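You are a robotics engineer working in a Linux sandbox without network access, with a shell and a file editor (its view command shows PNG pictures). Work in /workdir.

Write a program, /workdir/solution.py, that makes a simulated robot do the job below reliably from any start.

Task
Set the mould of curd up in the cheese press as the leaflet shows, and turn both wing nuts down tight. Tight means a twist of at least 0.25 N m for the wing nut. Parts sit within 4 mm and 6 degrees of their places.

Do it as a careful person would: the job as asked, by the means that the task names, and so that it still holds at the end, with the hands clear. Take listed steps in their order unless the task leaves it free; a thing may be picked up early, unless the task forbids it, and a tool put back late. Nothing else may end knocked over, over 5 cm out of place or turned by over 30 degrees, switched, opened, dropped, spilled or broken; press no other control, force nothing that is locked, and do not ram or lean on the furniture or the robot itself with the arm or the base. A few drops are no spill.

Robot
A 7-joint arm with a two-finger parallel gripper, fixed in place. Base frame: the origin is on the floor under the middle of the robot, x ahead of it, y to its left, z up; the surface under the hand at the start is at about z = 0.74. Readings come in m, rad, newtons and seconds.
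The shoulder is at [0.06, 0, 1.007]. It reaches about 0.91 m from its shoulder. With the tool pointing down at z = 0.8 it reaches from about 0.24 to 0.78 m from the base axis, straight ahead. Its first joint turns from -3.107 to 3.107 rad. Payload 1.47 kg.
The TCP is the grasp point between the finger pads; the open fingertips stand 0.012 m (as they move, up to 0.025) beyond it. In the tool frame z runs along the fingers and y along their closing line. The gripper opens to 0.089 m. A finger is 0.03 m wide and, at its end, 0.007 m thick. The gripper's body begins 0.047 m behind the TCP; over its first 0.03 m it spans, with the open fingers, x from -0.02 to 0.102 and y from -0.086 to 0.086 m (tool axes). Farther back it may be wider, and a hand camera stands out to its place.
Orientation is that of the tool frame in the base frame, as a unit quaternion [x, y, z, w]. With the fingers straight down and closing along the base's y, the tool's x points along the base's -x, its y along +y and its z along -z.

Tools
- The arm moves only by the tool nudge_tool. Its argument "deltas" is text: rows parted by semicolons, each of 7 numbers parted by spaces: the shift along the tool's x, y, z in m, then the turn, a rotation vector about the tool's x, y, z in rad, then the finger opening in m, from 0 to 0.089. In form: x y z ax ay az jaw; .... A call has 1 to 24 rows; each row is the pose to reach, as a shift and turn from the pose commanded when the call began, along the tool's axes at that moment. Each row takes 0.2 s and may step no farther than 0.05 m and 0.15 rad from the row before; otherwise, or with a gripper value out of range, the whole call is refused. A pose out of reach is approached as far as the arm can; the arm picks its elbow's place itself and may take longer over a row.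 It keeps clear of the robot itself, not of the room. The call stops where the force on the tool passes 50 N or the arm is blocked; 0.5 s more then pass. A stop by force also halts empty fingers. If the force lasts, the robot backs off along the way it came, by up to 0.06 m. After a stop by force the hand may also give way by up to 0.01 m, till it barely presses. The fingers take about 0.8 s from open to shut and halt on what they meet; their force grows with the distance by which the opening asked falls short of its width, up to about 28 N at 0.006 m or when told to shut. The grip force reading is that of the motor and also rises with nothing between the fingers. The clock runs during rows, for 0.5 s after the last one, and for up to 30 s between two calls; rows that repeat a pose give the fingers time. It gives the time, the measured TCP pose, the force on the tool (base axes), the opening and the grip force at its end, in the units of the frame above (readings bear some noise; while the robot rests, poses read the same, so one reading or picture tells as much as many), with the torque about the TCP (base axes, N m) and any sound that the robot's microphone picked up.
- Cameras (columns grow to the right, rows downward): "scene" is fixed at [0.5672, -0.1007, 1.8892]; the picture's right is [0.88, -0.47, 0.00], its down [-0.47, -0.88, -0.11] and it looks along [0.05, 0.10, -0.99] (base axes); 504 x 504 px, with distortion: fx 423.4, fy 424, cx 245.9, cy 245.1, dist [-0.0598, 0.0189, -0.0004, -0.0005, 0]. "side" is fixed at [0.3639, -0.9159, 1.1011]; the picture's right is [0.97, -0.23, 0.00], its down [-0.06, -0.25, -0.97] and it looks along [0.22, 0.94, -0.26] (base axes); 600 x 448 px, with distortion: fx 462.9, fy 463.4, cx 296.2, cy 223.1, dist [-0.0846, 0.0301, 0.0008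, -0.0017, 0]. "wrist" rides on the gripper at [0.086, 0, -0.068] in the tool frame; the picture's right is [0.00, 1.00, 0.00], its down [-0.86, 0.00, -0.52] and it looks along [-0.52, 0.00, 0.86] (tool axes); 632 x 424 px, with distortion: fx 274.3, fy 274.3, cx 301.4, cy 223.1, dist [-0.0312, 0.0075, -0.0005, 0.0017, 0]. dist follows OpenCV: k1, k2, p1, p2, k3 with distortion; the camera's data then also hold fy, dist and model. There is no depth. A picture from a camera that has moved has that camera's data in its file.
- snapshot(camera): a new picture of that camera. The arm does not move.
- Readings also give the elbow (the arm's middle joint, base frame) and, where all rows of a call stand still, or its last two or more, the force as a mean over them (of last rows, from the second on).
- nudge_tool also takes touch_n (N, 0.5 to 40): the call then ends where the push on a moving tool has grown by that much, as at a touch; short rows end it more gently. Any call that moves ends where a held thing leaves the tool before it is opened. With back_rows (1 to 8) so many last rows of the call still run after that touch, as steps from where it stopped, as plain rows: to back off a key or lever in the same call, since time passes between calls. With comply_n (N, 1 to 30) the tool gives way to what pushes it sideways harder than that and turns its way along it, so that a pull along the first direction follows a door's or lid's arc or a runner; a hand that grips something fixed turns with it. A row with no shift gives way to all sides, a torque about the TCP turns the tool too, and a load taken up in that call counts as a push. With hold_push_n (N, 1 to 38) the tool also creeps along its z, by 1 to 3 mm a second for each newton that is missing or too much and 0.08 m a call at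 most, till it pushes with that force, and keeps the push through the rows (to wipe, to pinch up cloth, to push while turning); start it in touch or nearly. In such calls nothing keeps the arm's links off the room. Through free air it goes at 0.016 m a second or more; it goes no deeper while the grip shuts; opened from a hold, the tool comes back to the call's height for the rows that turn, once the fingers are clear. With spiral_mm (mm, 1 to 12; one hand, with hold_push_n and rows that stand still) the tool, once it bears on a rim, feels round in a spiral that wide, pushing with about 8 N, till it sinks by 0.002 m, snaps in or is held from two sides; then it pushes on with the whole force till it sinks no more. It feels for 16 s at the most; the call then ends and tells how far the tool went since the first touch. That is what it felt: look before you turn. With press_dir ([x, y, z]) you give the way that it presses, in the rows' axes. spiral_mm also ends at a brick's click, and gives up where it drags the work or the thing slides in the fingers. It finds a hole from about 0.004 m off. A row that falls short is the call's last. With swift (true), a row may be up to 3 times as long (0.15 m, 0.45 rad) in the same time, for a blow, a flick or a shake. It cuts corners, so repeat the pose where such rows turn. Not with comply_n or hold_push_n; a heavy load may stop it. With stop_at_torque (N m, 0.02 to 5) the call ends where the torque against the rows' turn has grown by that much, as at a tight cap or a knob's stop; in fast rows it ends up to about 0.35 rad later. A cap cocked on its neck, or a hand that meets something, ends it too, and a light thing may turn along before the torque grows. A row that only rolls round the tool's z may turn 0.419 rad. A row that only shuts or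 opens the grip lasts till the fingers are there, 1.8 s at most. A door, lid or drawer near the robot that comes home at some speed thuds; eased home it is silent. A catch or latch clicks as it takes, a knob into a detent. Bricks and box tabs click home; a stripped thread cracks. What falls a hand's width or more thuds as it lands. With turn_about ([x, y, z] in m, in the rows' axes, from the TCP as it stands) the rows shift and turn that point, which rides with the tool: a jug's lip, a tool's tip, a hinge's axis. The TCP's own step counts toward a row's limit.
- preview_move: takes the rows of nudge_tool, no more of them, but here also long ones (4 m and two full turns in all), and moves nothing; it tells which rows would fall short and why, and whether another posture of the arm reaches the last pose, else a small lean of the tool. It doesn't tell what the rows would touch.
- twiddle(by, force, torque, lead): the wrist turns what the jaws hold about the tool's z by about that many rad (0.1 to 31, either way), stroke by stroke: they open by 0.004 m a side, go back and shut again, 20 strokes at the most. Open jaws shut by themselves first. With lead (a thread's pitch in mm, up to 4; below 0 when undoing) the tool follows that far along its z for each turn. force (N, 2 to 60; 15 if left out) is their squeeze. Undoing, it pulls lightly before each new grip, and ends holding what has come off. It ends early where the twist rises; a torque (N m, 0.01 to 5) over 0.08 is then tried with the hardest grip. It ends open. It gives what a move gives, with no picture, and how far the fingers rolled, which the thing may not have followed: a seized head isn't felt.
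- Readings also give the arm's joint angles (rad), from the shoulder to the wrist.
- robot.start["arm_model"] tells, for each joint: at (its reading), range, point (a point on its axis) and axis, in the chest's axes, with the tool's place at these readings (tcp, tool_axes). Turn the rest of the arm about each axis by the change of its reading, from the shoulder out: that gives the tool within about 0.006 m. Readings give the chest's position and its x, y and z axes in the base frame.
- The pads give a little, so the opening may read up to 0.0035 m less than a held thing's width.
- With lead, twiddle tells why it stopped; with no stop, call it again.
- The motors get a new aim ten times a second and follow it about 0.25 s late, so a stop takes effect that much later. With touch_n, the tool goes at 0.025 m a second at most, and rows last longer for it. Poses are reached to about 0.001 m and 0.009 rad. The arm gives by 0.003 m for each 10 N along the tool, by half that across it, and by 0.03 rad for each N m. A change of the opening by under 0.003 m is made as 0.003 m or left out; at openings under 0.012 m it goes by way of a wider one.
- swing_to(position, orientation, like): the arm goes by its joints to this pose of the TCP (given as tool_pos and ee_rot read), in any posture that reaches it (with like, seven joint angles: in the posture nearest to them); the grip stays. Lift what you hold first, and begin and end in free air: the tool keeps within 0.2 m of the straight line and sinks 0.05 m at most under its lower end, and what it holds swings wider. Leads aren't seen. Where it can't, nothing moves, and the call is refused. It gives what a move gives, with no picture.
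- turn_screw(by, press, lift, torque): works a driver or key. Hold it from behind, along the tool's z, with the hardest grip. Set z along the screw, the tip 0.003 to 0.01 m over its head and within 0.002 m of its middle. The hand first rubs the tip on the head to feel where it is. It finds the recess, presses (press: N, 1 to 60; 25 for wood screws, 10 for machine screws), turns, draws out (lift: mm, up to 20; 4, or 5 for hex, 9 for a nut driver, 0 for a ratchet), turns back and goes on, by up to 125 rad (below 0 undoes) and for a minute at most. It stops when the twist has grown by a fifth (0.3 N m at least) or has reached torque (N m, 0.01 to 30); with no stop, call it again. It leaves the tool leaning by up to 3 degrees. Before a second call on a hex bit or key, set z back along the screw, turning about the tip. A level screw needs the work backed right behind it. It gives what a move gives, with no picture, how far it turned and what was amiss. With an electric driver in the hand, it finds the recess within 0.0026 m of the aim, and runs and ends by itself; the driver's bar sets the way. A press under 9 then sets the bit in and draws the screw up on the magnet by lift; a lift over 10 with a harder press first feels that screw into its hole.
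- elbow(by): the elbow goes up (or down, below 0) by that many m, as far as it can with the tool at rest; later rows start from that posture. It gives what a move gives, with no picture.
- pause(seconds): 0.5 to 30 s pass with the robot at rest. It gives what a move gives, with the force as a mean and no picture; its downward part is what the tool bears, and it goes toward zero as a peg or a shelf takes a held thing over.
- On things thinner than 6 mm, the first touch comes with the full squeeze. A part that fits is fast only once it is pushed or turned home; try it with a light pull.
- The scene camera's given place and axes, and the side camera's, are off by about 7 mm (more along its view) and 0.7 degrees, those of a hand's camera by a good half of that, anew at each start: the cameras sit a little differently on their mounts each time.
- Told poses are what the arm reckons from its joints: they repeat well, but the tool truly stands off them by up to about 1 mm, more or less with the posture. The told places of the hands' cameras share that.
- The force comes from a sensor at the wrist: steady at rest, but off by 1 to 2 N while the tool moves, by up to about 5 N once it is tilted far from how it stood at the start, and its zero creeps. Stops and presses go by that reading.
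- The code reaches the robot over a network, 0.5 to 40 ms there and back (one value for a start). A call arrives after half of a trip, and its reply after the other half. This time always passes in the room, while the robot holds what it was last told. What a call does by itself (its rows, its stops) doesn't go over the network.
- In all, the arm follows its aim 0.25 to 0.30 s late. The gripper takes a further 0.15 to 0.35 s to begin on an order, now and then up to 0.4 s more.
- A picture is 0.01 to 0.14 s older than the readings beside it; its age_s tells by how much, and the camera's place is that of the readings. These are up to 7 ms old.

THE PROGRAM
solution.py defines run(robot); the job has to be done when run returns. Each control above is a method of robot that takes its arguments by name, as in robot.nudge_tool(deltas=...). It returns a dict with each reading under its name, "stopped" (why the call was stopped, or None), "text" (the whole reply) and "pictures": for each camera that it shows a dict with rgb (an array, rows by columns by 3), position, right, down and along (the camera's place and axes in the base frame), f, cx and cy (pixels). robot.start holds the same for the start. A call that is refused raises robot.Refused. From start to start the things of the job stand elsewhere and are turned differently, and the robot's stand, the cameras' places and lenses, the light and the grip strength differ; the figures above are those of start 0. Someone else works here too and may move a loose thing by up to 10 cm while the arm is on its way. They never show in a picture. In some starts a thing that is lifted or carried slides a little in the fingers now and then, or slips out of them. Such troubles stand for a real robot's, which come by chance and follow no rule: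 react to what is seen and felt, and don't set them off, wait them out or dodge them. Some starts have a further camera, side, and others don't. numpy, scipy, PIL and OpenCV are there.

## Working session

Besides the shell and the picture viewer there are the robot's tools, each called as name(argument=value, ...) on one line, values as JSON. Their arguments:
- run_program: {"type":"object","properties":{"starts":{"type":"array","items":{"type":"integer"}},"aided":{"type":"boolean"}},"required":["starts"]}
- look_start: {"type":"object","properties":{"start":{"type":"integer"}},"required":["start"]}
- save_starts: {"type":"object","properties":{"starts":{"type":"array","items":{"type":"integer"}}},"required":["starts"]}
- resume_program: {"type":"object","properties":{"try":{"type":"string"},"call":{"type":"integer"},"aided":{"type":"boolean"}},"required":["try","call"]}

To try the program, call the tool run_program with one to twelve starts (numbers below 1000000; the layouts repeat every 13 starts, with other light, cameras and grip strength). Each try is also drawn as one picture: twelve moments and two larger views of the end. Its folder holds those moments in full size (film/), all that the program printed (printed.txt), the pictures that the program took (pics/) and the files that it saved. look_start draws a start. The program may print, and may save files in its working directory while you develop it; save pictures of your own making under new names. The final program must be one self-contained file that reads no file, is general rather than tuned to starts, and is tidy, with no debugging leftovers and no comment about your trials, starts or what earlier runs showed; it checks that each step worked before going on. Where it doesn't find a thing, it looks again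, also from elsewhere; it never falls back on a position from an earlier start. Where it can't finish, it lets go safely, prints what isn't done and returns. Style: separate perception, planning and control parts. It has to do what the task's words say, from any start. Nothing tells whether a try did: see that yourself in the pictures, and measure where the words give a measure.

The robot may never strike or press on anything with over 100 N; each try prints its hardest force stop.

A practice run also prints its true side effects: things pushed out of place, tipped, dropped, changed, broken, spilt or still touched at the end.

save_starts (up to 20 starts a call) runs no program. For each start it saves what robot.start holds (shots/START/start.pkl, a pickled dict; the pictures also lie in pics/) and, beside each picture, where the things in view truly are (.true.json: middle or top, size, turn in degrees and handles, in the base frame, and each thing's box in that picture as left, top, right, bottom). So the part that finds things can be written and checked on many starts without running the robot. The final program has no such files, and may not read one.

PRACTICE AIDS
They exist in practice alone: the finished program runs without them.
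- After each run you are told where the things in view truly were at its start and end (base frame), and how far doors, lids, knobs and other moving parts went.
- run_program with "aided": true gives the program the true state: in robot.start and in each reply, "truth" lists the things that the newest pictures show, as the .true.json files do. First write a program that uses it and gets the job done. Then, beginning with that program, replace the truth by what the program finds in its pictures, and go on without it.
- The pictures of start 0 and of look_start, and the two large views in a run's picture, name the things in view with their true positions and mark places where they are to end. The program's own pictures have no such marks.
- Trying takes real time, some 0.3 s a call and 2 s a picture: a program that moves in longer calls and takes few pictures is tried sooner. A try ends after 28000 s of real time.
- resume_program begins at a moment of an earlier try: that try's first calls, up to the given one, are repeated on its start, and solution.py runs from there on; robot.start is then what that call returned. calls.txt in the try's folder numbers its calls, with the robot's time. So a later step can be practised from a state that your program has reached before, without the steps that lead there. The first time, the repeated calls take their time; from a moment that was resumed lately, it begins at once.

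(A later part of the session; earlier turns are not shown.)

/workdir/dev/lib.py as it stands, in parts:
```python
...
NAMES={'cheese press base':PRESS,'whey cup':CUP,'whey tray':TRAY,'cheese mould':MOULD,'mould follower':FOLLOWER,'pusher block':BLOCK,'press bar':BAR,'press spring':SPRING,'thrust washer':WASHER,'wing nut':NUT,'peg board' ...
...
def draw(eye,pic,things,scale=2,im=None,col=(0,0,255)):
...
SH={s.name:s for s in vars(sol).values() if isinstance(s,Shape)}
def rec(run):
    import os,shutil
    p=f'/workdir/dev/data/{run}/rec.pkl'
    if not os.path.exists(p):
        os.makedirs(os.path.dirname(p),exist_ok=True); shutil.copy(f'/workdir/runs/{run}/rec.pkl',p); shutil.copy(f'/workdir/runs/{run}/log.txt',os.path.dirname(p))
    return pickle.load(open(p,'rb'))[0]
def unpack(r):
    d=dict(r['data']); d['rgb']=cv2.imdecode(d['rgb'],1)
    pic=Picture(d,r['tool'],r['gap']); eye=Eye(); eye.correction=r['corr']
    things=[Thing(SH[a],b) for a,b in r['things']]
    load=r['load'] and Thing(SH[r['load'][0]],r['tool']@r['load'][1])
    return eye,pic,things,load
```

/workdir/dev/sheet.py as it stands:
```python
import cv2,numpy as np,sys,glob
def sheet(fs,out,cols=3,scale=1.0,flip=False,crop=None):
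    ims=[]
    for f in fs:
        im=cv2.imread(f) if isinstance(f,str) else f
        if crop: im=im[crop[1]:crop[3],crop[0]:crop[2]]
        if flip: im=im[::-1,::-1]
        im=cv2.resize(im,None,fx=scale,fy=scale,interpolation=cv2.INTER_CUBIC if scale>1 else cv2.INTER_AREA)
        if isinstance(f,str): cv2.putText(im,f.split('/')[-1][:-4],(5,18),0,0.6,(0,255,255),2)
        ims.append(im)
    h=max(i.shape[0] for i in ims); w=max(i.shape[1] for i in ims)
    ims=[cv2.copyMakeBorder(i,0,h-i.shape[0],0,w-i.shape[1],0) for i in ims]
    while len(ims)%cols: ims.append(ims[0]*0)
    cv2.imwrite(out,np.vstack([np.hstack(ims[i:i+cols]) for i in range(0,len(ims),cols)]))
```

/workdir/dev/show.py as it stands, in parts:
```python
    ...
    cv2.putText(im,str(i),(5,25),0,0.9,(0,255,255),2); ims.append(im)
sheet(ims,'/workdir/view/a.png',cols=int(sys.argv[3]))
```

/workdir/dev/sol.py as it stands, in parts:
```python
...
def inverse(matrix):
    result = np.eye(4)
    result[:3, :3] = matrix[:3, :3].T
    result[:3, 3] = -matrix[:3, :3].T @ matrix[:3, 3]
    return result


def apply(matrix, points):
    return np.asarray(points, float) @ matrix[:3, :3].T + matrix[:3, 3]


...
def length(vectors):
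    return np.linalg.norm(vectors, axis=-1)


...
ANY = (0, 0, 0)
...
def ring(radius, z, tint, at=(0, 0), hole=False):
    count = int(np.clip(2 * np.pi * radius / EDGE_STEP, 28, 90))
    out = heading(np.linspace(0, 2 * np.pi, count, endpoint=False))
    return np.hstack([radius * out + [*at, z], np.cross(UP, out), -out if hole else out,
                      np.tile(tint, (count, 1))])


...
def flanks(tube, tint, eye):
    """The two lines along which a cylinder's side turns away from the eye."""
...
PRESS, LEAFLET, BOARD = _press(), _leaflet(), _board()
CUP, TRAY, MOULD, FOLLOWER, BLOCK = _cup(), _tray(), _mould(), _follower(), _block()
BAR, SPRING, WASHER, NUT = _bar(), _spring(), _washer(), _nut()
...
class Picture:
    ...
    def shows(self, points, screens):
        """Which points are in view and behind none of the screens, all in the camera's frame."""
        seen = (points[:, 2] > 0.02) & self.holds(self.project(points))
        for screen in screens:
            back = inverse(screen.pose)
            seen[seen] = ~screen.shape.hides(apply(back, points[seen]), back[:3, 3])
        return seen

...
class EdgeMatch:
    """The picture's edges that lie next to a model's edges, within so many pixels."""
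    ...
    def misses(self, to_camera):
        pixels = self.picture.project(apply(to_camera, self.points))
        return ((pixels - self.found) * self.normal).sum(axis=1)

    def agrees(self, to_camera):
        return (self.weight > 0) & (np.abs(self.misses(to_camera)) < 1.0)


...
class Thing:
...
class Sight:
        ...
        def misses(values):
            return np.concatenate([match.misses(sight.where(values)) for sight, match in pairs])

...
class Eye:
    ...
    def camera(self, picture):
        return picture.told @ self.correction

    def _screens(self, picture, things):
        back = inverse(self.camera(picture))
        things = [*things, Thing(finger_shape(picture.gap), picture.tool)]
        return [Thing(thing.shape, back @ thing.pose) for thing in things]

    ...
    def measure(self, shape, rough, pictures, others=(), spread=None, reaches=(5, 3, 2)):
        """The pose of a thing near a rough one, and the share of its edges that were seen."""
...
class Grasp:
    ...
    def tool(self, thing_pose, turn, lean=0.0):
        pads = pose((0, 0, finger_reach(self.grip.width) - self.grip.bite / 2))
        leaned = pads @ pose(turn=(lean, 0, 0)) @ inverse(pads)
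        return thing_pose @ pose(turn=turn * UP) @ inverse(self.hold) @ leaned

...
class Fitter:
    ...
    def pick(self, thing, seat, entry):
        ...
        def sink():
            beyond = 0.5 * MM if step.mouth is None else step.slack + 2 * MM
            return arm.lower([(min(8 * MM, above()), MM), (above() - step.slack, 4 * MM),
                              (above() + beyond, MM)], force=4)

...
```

```bash
cd /workdir/dev; grep 'pic' ../runs/012_start3/log.txt | tail -5; cat > show2.py <<'E'
# show2.py scale cols run:idx[b][@x0,y0,x1,y1] ...
from lib import *
sc=float(sys.argv[1]); ims=[]; C={}
for a in sys.argv[3:]:
    a,_,crop=a.partition('@'); run,i=a.split(':'); bare=i.endswith('b'); i=int(i.rstrip('b'))
    run=run.replace('s','_start'); R=C.setdefault(run,None) or rec(run); C[run]=R
    eye,pic,things,load=unpack(R[i])
    im=draw(eye,pic,[] if bare else things,sc)
    if load and not bare: draw(eye,pic,[load],sc,im,(0,255,0))
    if crop: x0,y0,x1,y1=[int(int(v)*sc) for v in crop.split(',')]; im=im[y0:y1,x0:x1].copy()
    cv2.putText(im,a,(5,18),0,0.6,(0,255,255),2); ims.append(im)
sheet(ims,'/workdir/view/a.png',cols=int(sys.argv[2]))
E
python show2.py 1.2 2 012s12:39 012s12:39b 012s3:79 012s10:18
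```

```text
[438] pic 74 
[450] pic 75 
[463] pic 76 
[476] pic 77 
[478] pic 78 Traceback (most recent call last):
  File "/workdir/dev/show2.py", line 7, in <module>
    eye,pic,things,load=unpack(R[i])
                               ~^^^
IndexError: list index out of range
```

View /workdir/view/a.png

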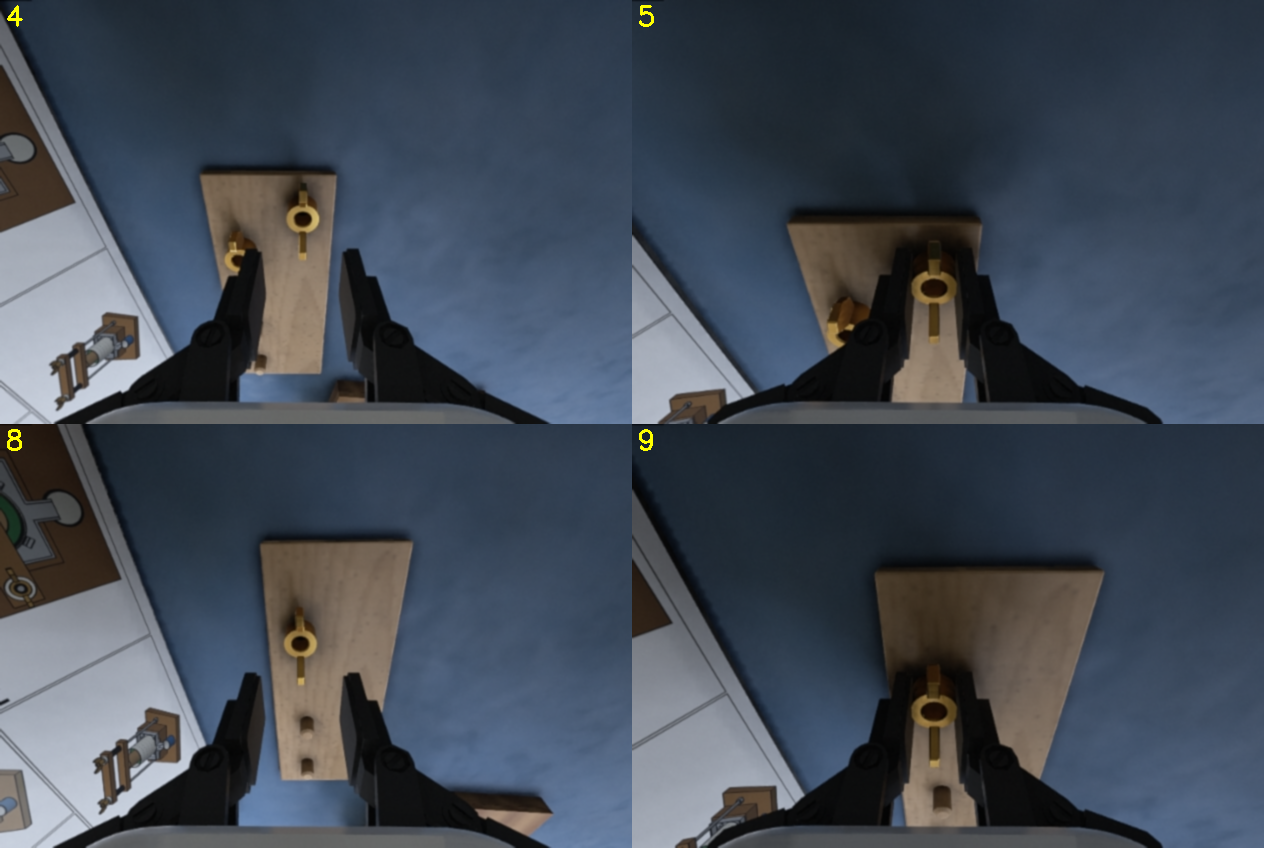

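```bash
cd /workdir/dev; rm -f ../view/a.png; python show2.py 1.2 2 012s12:39 012s12:39b 012s3:77 012s10:18; grep 'seated\|in_hand foll\|in_hand push' ../runs/012_start{12,0}/log.txt | cut -c9-120
```

```text
012_start12/log.txt:[35] seated whey cup [ -0.1 -87.6  15. ] r[ 0.  0. 90.]
012_start12/log.txt:[58] seated whey tray [-0.7  2.  52.2] r[0.  0.  0.4]
012_start12/log.txt:[84] seated mould [-0.9  1.8 56.3] r[ 0.   0.  90.1]
012_start12/log.txt:[102] in_hand follower d [ 0.  -0.  -0.1] [ 0.  -0.1 -0. ] 0.97
012_start12/log.txt:[102] in_hand follower d [-0.1 -0.4 -0.3] [-0.  -0.1 -0. ] 0.74
012_start12/log.txt:[109] seated follower [-1.2  3.  97.7] r[  0.    0.  105.2]
012_start12/log.txt:[126] in_hand pusher block d [-0.2  0.   0.1] [-0.  -0.3 -0. ] 0.91
012_start12/log.txt:[126] in_hand pusher block d [-0.1 -0.3  0.4] [-0.  -0.2 -0. ] 0.73
012_start12/log.txt:[133] seated pusher block [ -1.8   3.2 110.1] r[  0.    0.  150.1]
012_start12/log.txt:[261] seated press bar [ -0.5  -0.  157.9] r[ 0.   0.  -0.1]
012_start12/log.txt:[286] seated spring [-82.8   0.6 172.9] r[  0.    0.  104.9]
012_start12/log.txt:[312] seated spring [ 82.  -0. 173.] r[ 0.   0.  90.1]
012_start12/log.txt:[342] seated press bar [ -1.1   1.  214.1] r[ 0.  0. -0.]
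012_start12/log.txt:[369] seated washer [-82.1   1.5 230. ] r[  0.   0. 105.]
012_start12/log.txt:[394] seated washer [ 81.3   0.9 230.3] r[ 0.   0.  90.3]
012_start12/log.txt:[422] seated wing nut [-81.4  -0.  244.1] r[ 0.   0.5 12.6]
012_start0/log.txt:[39] seated whey cup [  0.1 -88.1  14.8] r[ 0.   0.  90.2]
012_start0/log.txt:[65] seated whey tray [ 0.   0.9 52.1] r[ 0.  0. -0.]
012_start0/log.txt:[109] seated mould [-1.   1.3 56.3] r[ 0.   0.  89.8]
012_start0/log.txt:[124] in_hand follower d [-0.1  0.   0.2] [-0.   0.1  0. ] 0.95
012_start0/log.txt:[124] in_hand follower d [-0.1  0.3  5.9] [-0.  -0.2 -0. ] 0.73
012_start0/log.txt:[131] seated follower [ -1.3   1.6 104. ] r[  0.    0.  104.9]
012_start0/log.txt:[151] in_hand pusher block d [-0.4  0.   0.3] [-0.  -0.2 -0. ] 0.89
012_start0/log.txt:[151] in_hand pusher block d [0.1 0.2 0.2] [ 0.  -0.1 -0. ] 0.72
012_start0/log.txt:[176] in_hand pusher block d [-0.4  0.   0.3] [-0.  -0.1 -0. ] 0.88
012_start0/log.txt:[176] in_hand pusher block d [ 0.1 -0.2  0.1] [0.  0.1 0. ] 0.71
012_start0/log.txt:[203] in_hand pusher block d [-0.  0. -0.] [-0.  -0.1 -0. ] 0.89
012_start0/log.txt:[203] in_hand pusher block d [ 0.3 -0.2 -0.1] [0. 0. 0.] 0.72
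012_start0/log.txt:[230] in_hand pusher block d [-0.4  0.   0.4] [-0.  -0.1 -0. ] 0.86
012_start0/log.txt:[230] in_hand pusher block d [-0.4  0.   0.4] [-0.   0.1 -0. ] 0.7
012_start0/log.txt:[272] in_hand pusher block d [-0.2  0.   0.2] [-0.  -0.2 -0. ] 0.86
012_start0/log.txt:[272] in_hand pusher block d [-0.3 -0.1 -0.2] [ 0.  -0.1  0. ] 0.69
```

View /workdir/view/a.png

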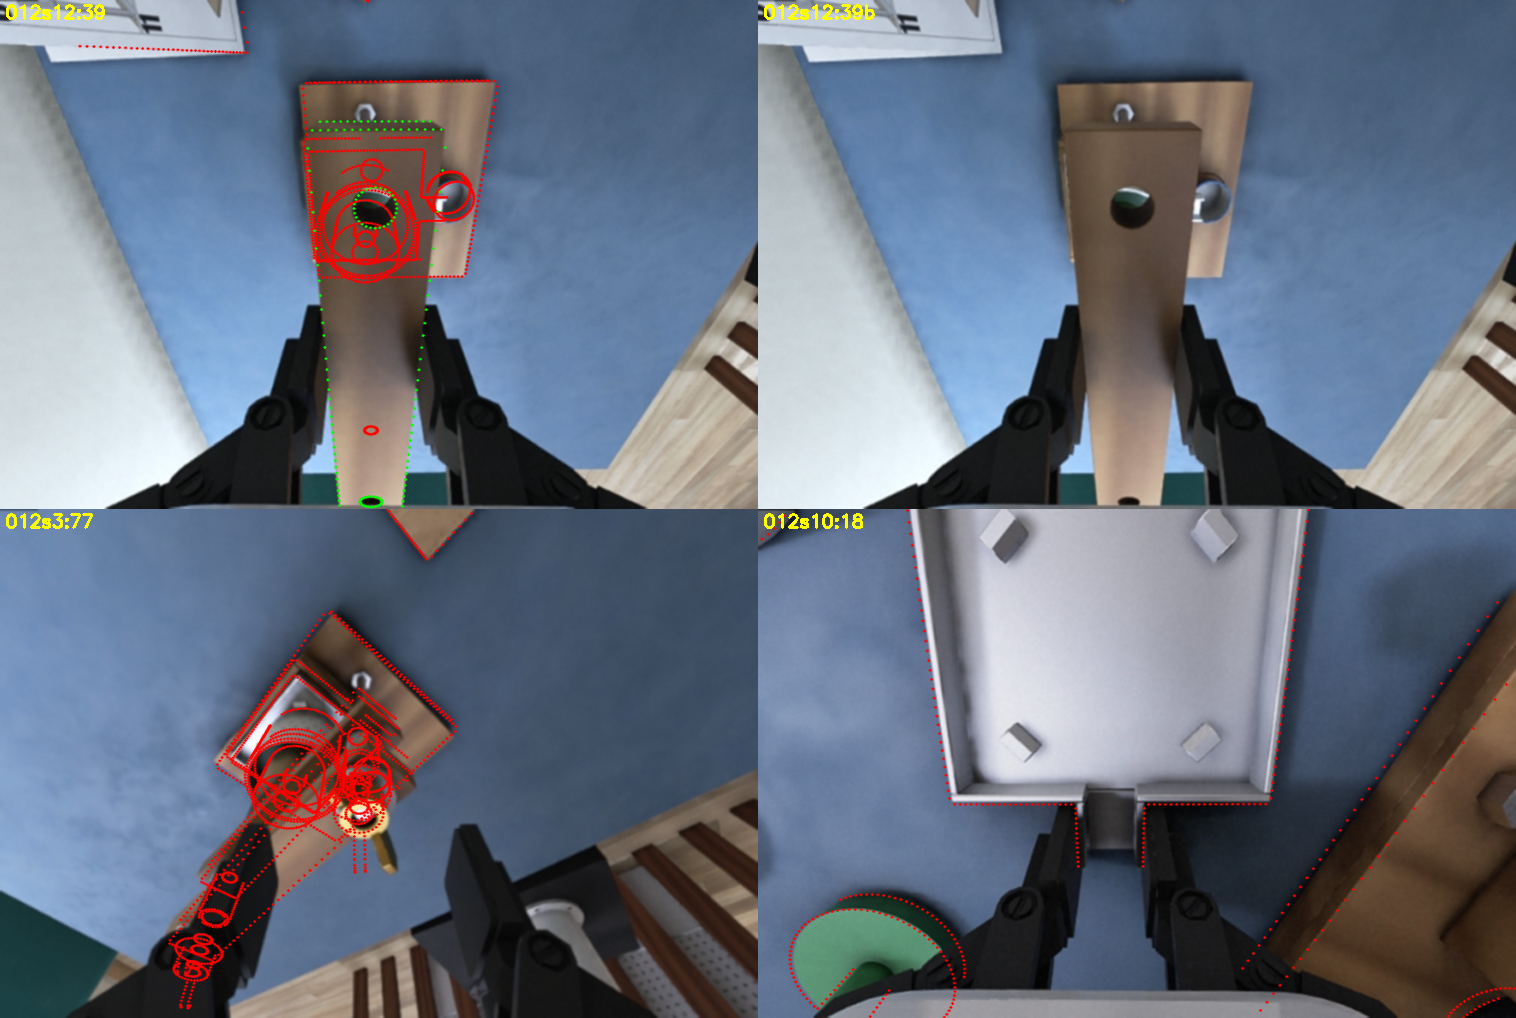

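```bash
cd /workdir/dev; for s in 4 11 12; do grep -B1 ' look ' ../runs/012_start$s/log.txt | tail -36 | grep -v '^--' | head -6 | cut -c1-200; done; cat > st1.py <<'E'
# errors of beliefs in the press frame, from truth
from lib import *
import glob
TN={v.name:k for k,v in NAMES.items()}
def tpos(r,shape,P):
    T=[t for t in r['truth'] if t['name']==TN[shape.name] and 'centre' in t]
    if not T: return None
    c=apply(P,(shape.bounds.low+shape.bounds.high)/2)
    t=min(T,key=lambda t:length(c-t['centre'])); return c-t['centre']
if __name__=='__main__':
  D={}
  for run in sorted(glob.glob('/workdir/runs/%s_*'%sys.argv[1])):
    R=rec(run.split('/')[-1]); seen=0
    for i,r in enumerate(R[:-1]):
        if r['seated']>seen and r['stack'][-2]=='seat':
            seen=r['seated']; n=R[i+1]; press=n['things'][0][1]; name,P=n['things'][seen]; P0=r['things'][seen][1]
            e=tpos(r,SH[name],P); ep=tpos(r,PRESS,press)
            if e is None or ep is None: continue
            Rm=press[:3,:3].T
            bel=(inverse(press)@P)[:3,3]; bel0=(inverse(r['things'][0][1])@P0)[:3,3]
            D.setdefault((seen,name),[]).append(np.r_[bel0[:2],bel[:2],(bel-Rm@(e-ep))[:2],(Rm@ep)[:2]]*1e3)
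  for k,v in D.items(): print(k,len(v),'released, measured, true, press err',np.mean(v,0).round(1),np.std(v,0).round(1))
E
python st1.py 012
```

```text
[33] pic 10 
[33] look [('whey cup', [0.519, 0.009, 0.757], 0)]
[50] pic 14 
[50] look [('whey cup', [0.533, 0.07, 0.762], 89)]
[52] pic 15 
[52] look [('whey cup', [0.533, 0.07, 0.762], 89)]
[15] pic 6 
[15] look []
[209] pic 45 
[209] look [('press spring', [0.702, 0.034, 0.934], 0), ('press spring', [0.74, -0.195, 0.752], 90)]
[211] pic 46 
[211] look [('press spring', [0.702, 0.034, 0.934], 0), ('press spring', [0.74, -0.195, 0.752], 90)]
[153] pic 35 
[153] look [('press bar', [0.39, -0.218, 0.748], 0), ('press bar', [0.458, -0.35, 0.748], 0)]
[472] pic 89 
[472] look [('wing nut', [0.702, -0.424, 0.751], 90), ('wing nut', [0.721, -0.024, 0.992], 0)]
[474] pic 90 
[474] look [('wing nut', [0.702, -0.424, 0.751], 90), ('wing nut', [0.721, -0.024, 0.992], 0)]
(1, 'whey cup') 11 released, measured, true, press err [  0.2 -88.    0.2 -88.    0.4 -87.5   0.2   0.5] [0.4 0.4 0.4 0.4 0.7 0.5 0.6 0.5]
(2, 'whey tray') 11 released, measured, true, press err [-0.2  0.3 -0.2  0.3 -0.1  0.   0.1  0.2] [0.7 0.9 0.7 0.9 0.7 0.7 0.7 0.4]
(3, 'mould') 8 released, measured, true, press err [-0.5  0.1 -0.5  0.1 -0.4  0.3  0.1  0.4] [0.9 1.1 0.9 1.1 1.1 0.8 0.6 0.7]
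(4, 'follower') 8 released, measured, true, press err [-0.6  0.6 -0.6  0.6 -0.3  0.6 -0.1  0.6] [1.  1.4 1.  1.4 1.  1.4 0.6 0.6]
(5, 'pusher block') 7 released, measured, true, press err [-0.7  0.9 -0.7  0.9 -0.3  1.1 -0.2  0.7] [1.1 1.5 1.1 1.5 1.1 1.6 0.4 1.2]
(6, 'press bar') 7 released, measured, true, press err [-0.5 -0.  -0.5 -0.  -0.3  0.2 -0.2  0.3] [0.4 0.7 0.4 0.7 0.4 0.7 0.6 0.6]
(7, 'spring') 6 released, measured, true, press err [-82.7   0.3 -82.7   0.3 -82.3  -0.4   0.2   0.4] [0.4 0.4 0.4 0.4 0.4 0.6 0.7 0.3]
(8, 'spring') 6 released, measured, true, press err [81.5  0.7 81.5  0.7 81.9  0.4 -0.1  1.1] [0.4 0.7 0.4 0.7 0.3 0.5 0.4 0.8]
(9, 'press bar') 6 released, measured, true, press err [-0.6  0.3 -0.6  0.3 -0.2  0.6 -0.1  1.1] [0.7 0.6 0.7 0.6 0.6 0.7 0.4 0.7]
(10, 'washer') 6 released, measured, true, press err [-81.5  -0.1 -81.5  -0.1 -81.7   0.6   0.4   0.7] [0.9 1.1 0.9 1.1 0.6 0.4 0.5 0.3]
```

```bash
cd /workdir/dev; python show2.py 1.2 2 012s4:14b 012s11:45b 012s12:89b 012s12:90b
```

```text
(no output)
```

View /workdir/view/a.png

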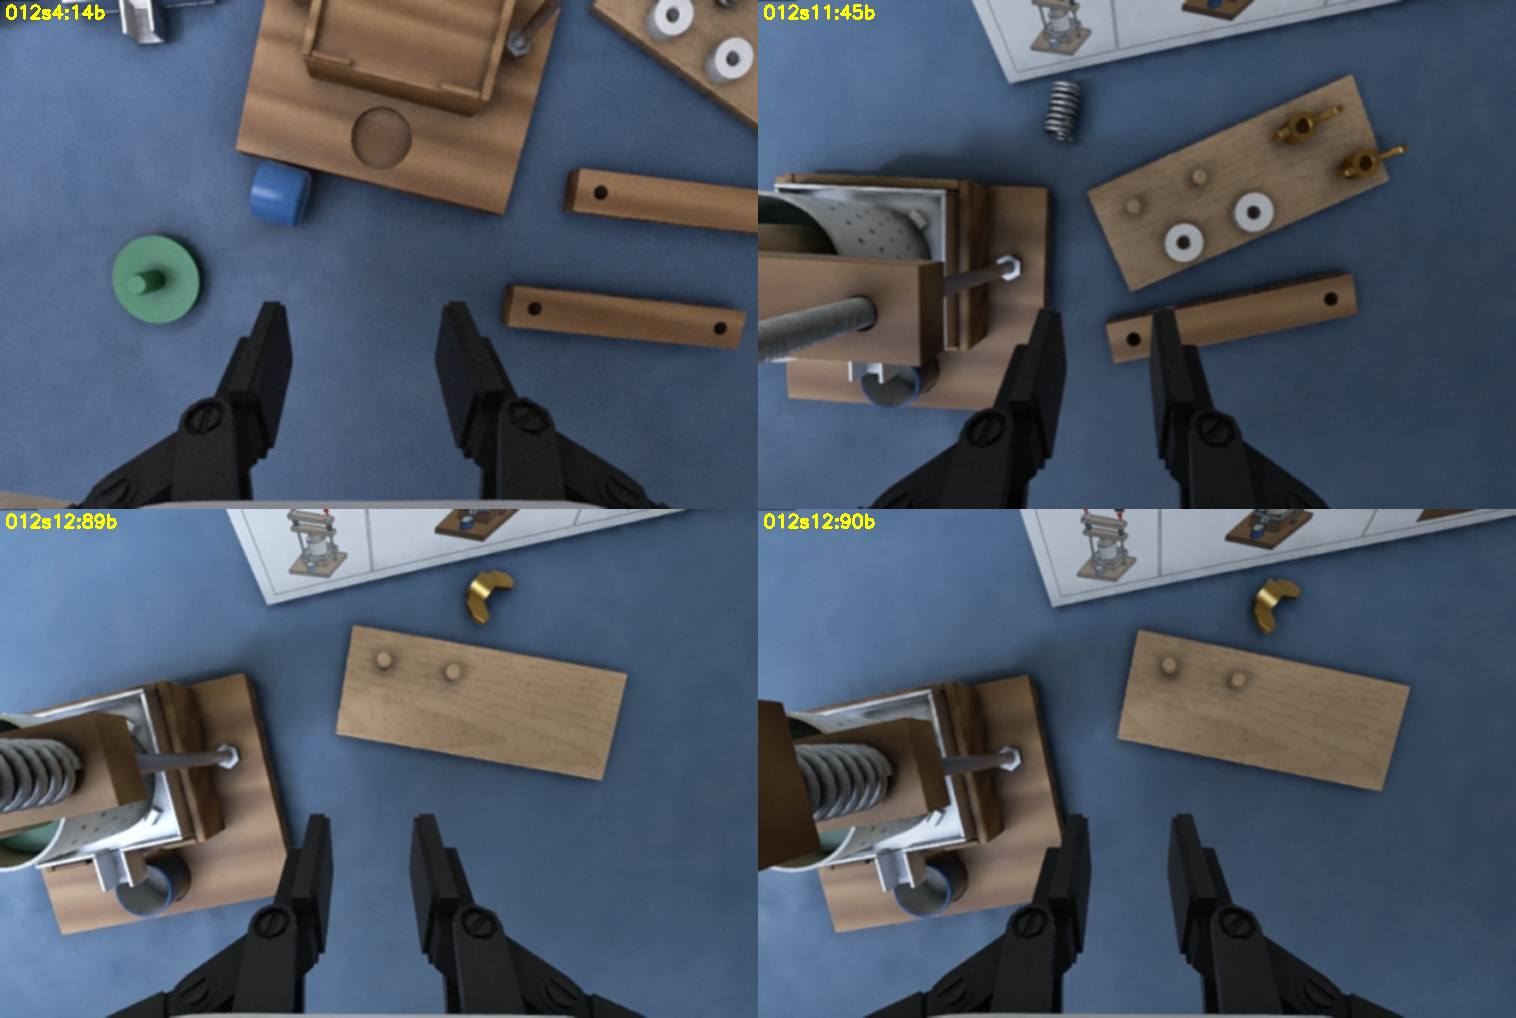

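```bash
cd /workdir/dev
cat > ls_pics.py <<'E'
from lib import *
for run in sys.argv[1:]:
    R=rec(run.replace('s','_start')); print(run,' '.join(f"{i}:{(r['step'] or '')[-4:]}/{r['stack'][-2].strip('_')[:4]}" for i,r in enumerate(R)))
E
python ls_pics.py 012s6; python show2.py 2 3 012s6:8@190,90,440,340 012s6:19@130,0,500,330 012s6:20@130,0,500,330  012s6:40@190,90,440,340 012s6:41@190,90,440,340 012s6:56@190,90,440,340
```

```text
012s6 0:/surv 1:/surv 2:/surv 3:/surv 4:/surv 5:/surv 6:/surv 7: cup/pick 8: cup/fetc 9: cup/fetc 10: cup/seat 11: cup/atte 12:tray/pick 13:tray/fetc 14:tray/fetc 15:tray/seat 16:tray/atte 17:ould/pick 18:ould/pick 19:ould/fetc 20:ould/fetc 21:ould/seat 22:ould/atte 23:ower/pick 24:ower/fetc 25:ower/fetc 26:ower/seat 27:ower/atte 28:lock/pick 29:lock/fetc 30:lock/fetc 31:lock/seat 32:lock/atte 33: bar/pick 34: bar/fetc 35: bar/fetc 36: bar/seat 37: bar/atte 38:ring/pick 39:ring/fetc 40:ring/fetc 41:ring/seat 42:ring/atte 43:ring/pick 44:ring/fetc 45:ring/fetc 46:ring/seat 47:ring/atte 48: bar/pick 49: bar/fetc 50: bar/fetc 51: bar/seat 52: bar/atte 53:sher/pick 54:sher/fetc 55:sher/fetc 56:sher/seat 57:sher/atte 58:sher/pick 59:sher/fetc 60:sher/fetc 61:sher/seat 62:sher/atte 63: nut/pick 64: nut/fetc 65: nut/fetc 66: nut/star 67: nut/run_ 68: nut/pick 69: nut/fetc 70: nut/fetc 71: nut/star 72: nut/run_ 73: nut/tigh 74: nut/tigh 75: nut/tigh 76: nut/tigh 77: nut/tigh 78: nut/work
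```

View /workdir/view/a.png

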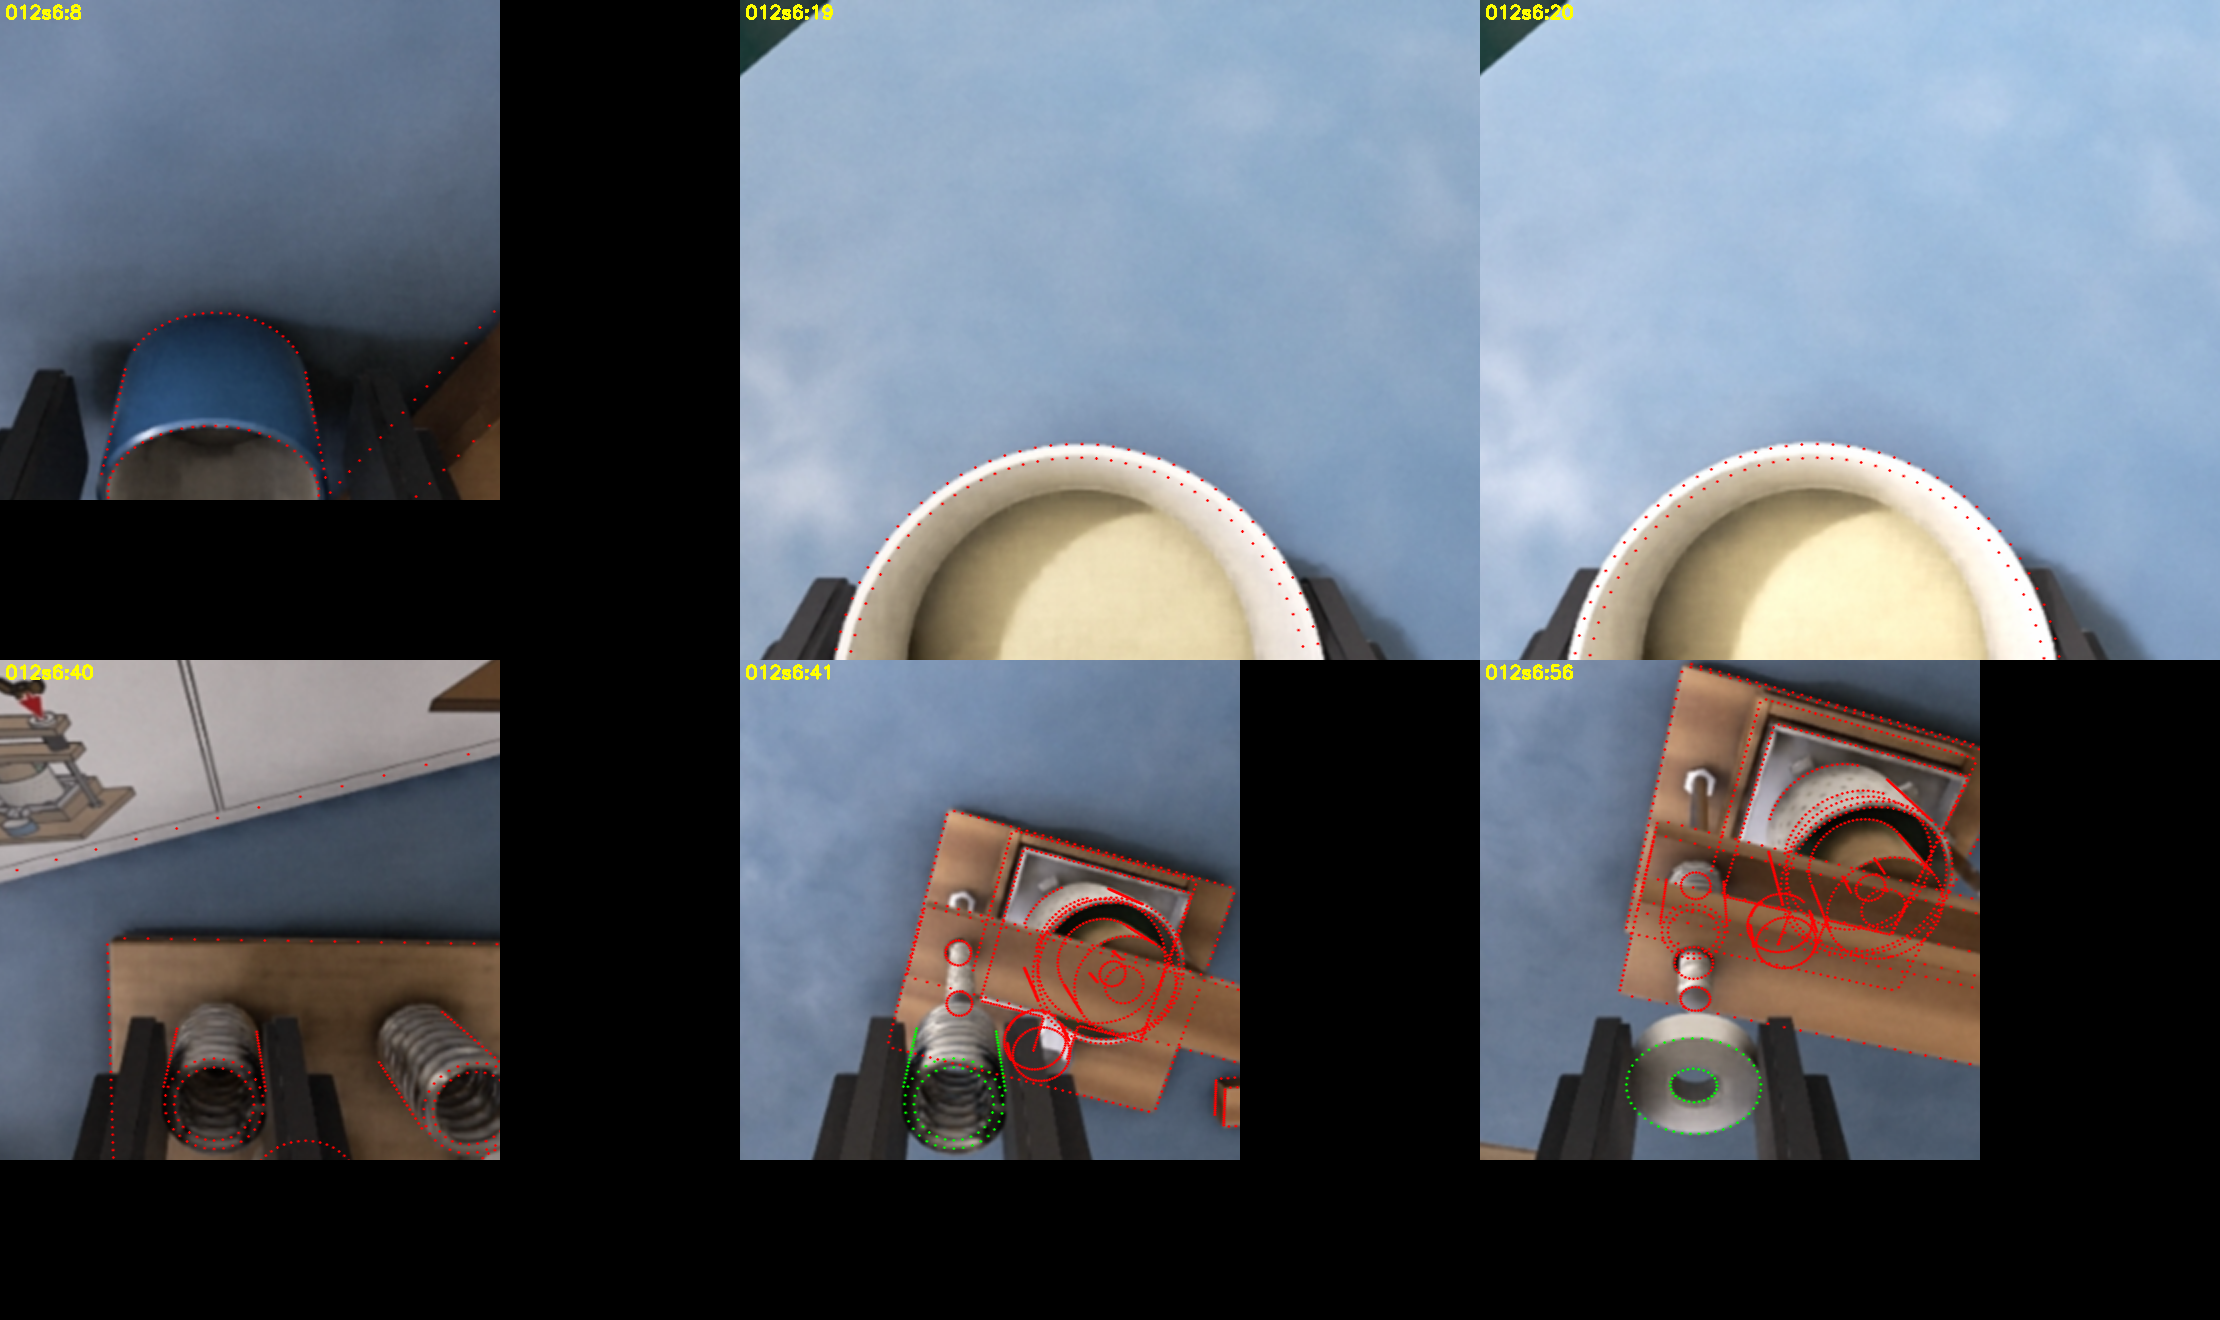

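```bash
cd /workdir/dev; cat > st2.py <<'E'
# per-edge statistics over recorded pictures
from lib import *
import glob,itertools
def cases(shape,prefix='012'):
    for run in sorted(glob.glob(f'/workdir/dev/data/{prefix}_*')):
        R=rec(run.split('/')[-1])
        for i,r in enumerate(R):
            if r['step']!=shape.name or 'find' in r['stack']: continue
            kind={'pick':'hover','fetch':'grasp','seat':'held','start':'held','attempt':'seated'}.get(r['stack'][-2],'other')
            eye,pic,things,load=unpack(r)
            th=load or min([t for t in things if t.shape is shape],key=lambda t:length(t.place-pic.tool[:3,3]))
            yield f"{run.split('/')[-1].replace('_start','s')}:{i}",kind,eye,pic,th,[t for t in things if t is not th]
def stats(shape,comps):
    D={}
    for tag,kind,eye,pic,th,others in cases(shape):
        P,sh=eye.measure(shape,th.pose,[pic],others,reaches=(3,2)) if kind!='held' else (th.pose,0)
        tc=inverse(eye.camera(pic))@P; sc=[Thing(shape,tc),*eye._screens(pic,others)]
        for name,e in comps.items():
            e=e(inverse(tc)[:3,3]) if callable(e) else e
            if not len(e): continue
            e=e[pic.shows(apply(tc,e[:,:3]),sc)]
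            if len(e)<5: continue
            m=EdgeMatch(pic,e,tc,3); ok=m.weight>0
            D.setdefault(name,{}).setdefault(kind,[]).append((m.agrees(tc).mean(),np.median(-m.misses(tc)[ok]) if ok.any() else np.nan))
    for name,d in D.items(): print(f'{shape.name[-6:]:6s} {name:12s}',' '.join(f'{k} {np.mean(v,0)[0]:.2f}/{np.min(v,0)[0]:.2f} {np.nanmean(v,0)[1]:+.1f}' for k,v in sorted(d.items())))
if __name__=='__main__':
    stats(MOULD,{'rim':MOULD.outline[0],'rimANY':ring(.0411,.072,ANY),**{f'curd{z}':ring(.0379,z,ANY) for z in(.04,.042,.044)},'foot':MOULD.details[1],'fl':lambda e:flanks(*MOULD.sides[0],e)})
    stats(WASHER,{'top':WASHER.outline[0],'topANY':ring(.0151,.008,ANY),'hole':WASHER.outline[1],'holeANY':ring(.0053,.007,ANY,hole=True),'foot':ring(.015,0,ANY),'hfoot':ring(.0053,.001,ANY,hole=True)})
    stats(CUP,{'top':CUP.outline[0],'topANY':ring(.0205,.033,ANY),'out':ring(.0222,.033,ANY),'foot':CUP.details[0],'footANY':ring(.022,.001,ANY),'fl':lambda e:flanks(*CUP.sides[0],e),'flANY':lambda e:flanks(CUP.sides[0][0],ANY,e)})
    stats(SPRING,{'top':SPRING.outline[0],'hole':SPRING.outline[1],'topANY':ring(.011,.0384,ANY),'foot':ring(.0112,.001,ANY),'fl':lambda e:flanks(*SPRING.sides[0],e)})
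E
python st2.py 2>&1 | grep -v Warn; python show2.py 4 3 012s11:45b@215,55,295,135 012s12:89b@365,35,445,115 012s6:42b@262,130,342,210
```

```text
mould  rim          grasp 0.88/0.57 -0.0 held 0.73/0.49 -0.3 hover 0.88/0.00 -0.0 seated 0.82/0.73 +0.1
mould  rimANY       grasp 0.89/0.57 -0.0 held 0.78/0.54 -0.3 hover 0.88/0.01 +0.0 seated 0.84/0.81 +0.1
mould  curd0.04     grasp 0.18/0.00 +1.6 held 0.22/0.01 +1.5 hover 0.65/0.01 +0.5 seated 0.71/0.66 +0.6
mould  curd0.042    grasp 0.79/0.54 +0.3 held 0.68/0.48 +0.6 hover 0.85/0.01 -0.0 seated 0.99/0.93 +0.1
mould  curd0.044    grasp 0.46/0.25 -1.0 held 0.46/0.22 -0.8 hover 0.86/0.01 -0.4 seated 0.94/0.76 -0.4
washer top          grasp 0.91/0.75 -0.1 held 0.55/0.40 -0.1 hover 1.00/1.00 +0.0 seated 0.99/0.96 +0.0
washer topANY       grasp 0.97/0.86 -0.1 held 0.89/0.68 -0.2 hover 1.00/1.00 +0.0 seated 0.99/0.96 +0.0
washer hole         grasp 0.99/0.93 -0.0 held 0.70/0.43 -0.2 hover 0.95/0.82 -0.1 seated 0.48/0.12 -1.0
washer holeANY      grasp 0.99/0.93 -0.0 held 0.85/0.71 -0.2 hover 0.95/0.82 -0.1 seated 0.61/0.43 -0.7
washer foot         grasp 0.85/0.70 -0.1 held 0.88/0.57 +0.2 hover 0.52/0.38 -0.3 seated 0.94/0.90 -0.2
washer hfoot        grasp 0.80/0.54 -0.2 held 0.82/0.54 -0.2 hover 0.58/0.47 -0.3 seated 0.60/0.60 -0.3
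ey cup top          grasp 0.76/0.05 -0.0 held 0.64/0.50 +0.2 hover 0.83/0.05 -0.2 seated 0.93/0.89 -0.2
ey cup topANY       grasp 0.90/0.11 +0.0 held 0.72/0.34 +0.2 hover 0.82/0.09 -0.0 seated 0.79/0.59 +0.1
ey cup out          grasp 0.76/0.10 +0.5 held 0.52/0.28 +0.0 hover 0.50/0.06 -0.6 seated 0.73/0.52 +0.0
ey cup foot         grasp 0.39/0.04 -0.8 held 0.16/0.04 -1.4 hover 0.67/0.00 +0.0
ey cup footANY      grasp 0.65/0.04 -0.6 held 0.42/0.04 -1.1 hover 0.79/0.00 +0.1
ey cup fl           grasp 0.34/0.00 -0.6 held 0.45/0.25 -0.2 hover 0.34/0.00 -0.2 seated 0.39/0.32 -0.2
ey cup flANY        grasp 0.78/0.19 +0.3 held 0.56/0.34 +0.2 hover 0.73/0.00 +0.2 seated 0.81/0.64 +0.1
spring top          grasp 0.30/0.16 -0.6 held 0.29/0.09 -0.8 hover 0.89/0.75 +0.2 seated 0.64/0.38 +0.6
spring hole         grasp 0.61/0.32 +0.1 held 0.35/0.18 +0.7 hover 0.85/0.54 -0.7 seated 0.74/0.50 -0.5
spring topANY       grasp 0.53/0.26 +0.6 held 0.49/0.32 +0.5 hover 0.85/0.65 -0.7 seated 0.70/0.52 -0.3
spring foot         grasp 0.24/0.06 -1.6 held 0.51/0.07 -0.7 hover 0.50/0.19 -0.7 seated 0.28/0.13 -1.6
spring fl           grasp 0.75/0.61 -0.2 held 0.80/0.53 -0.1 hover 0.37/0.22 -1.3 seated 0.71/0.50 -0.4
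```

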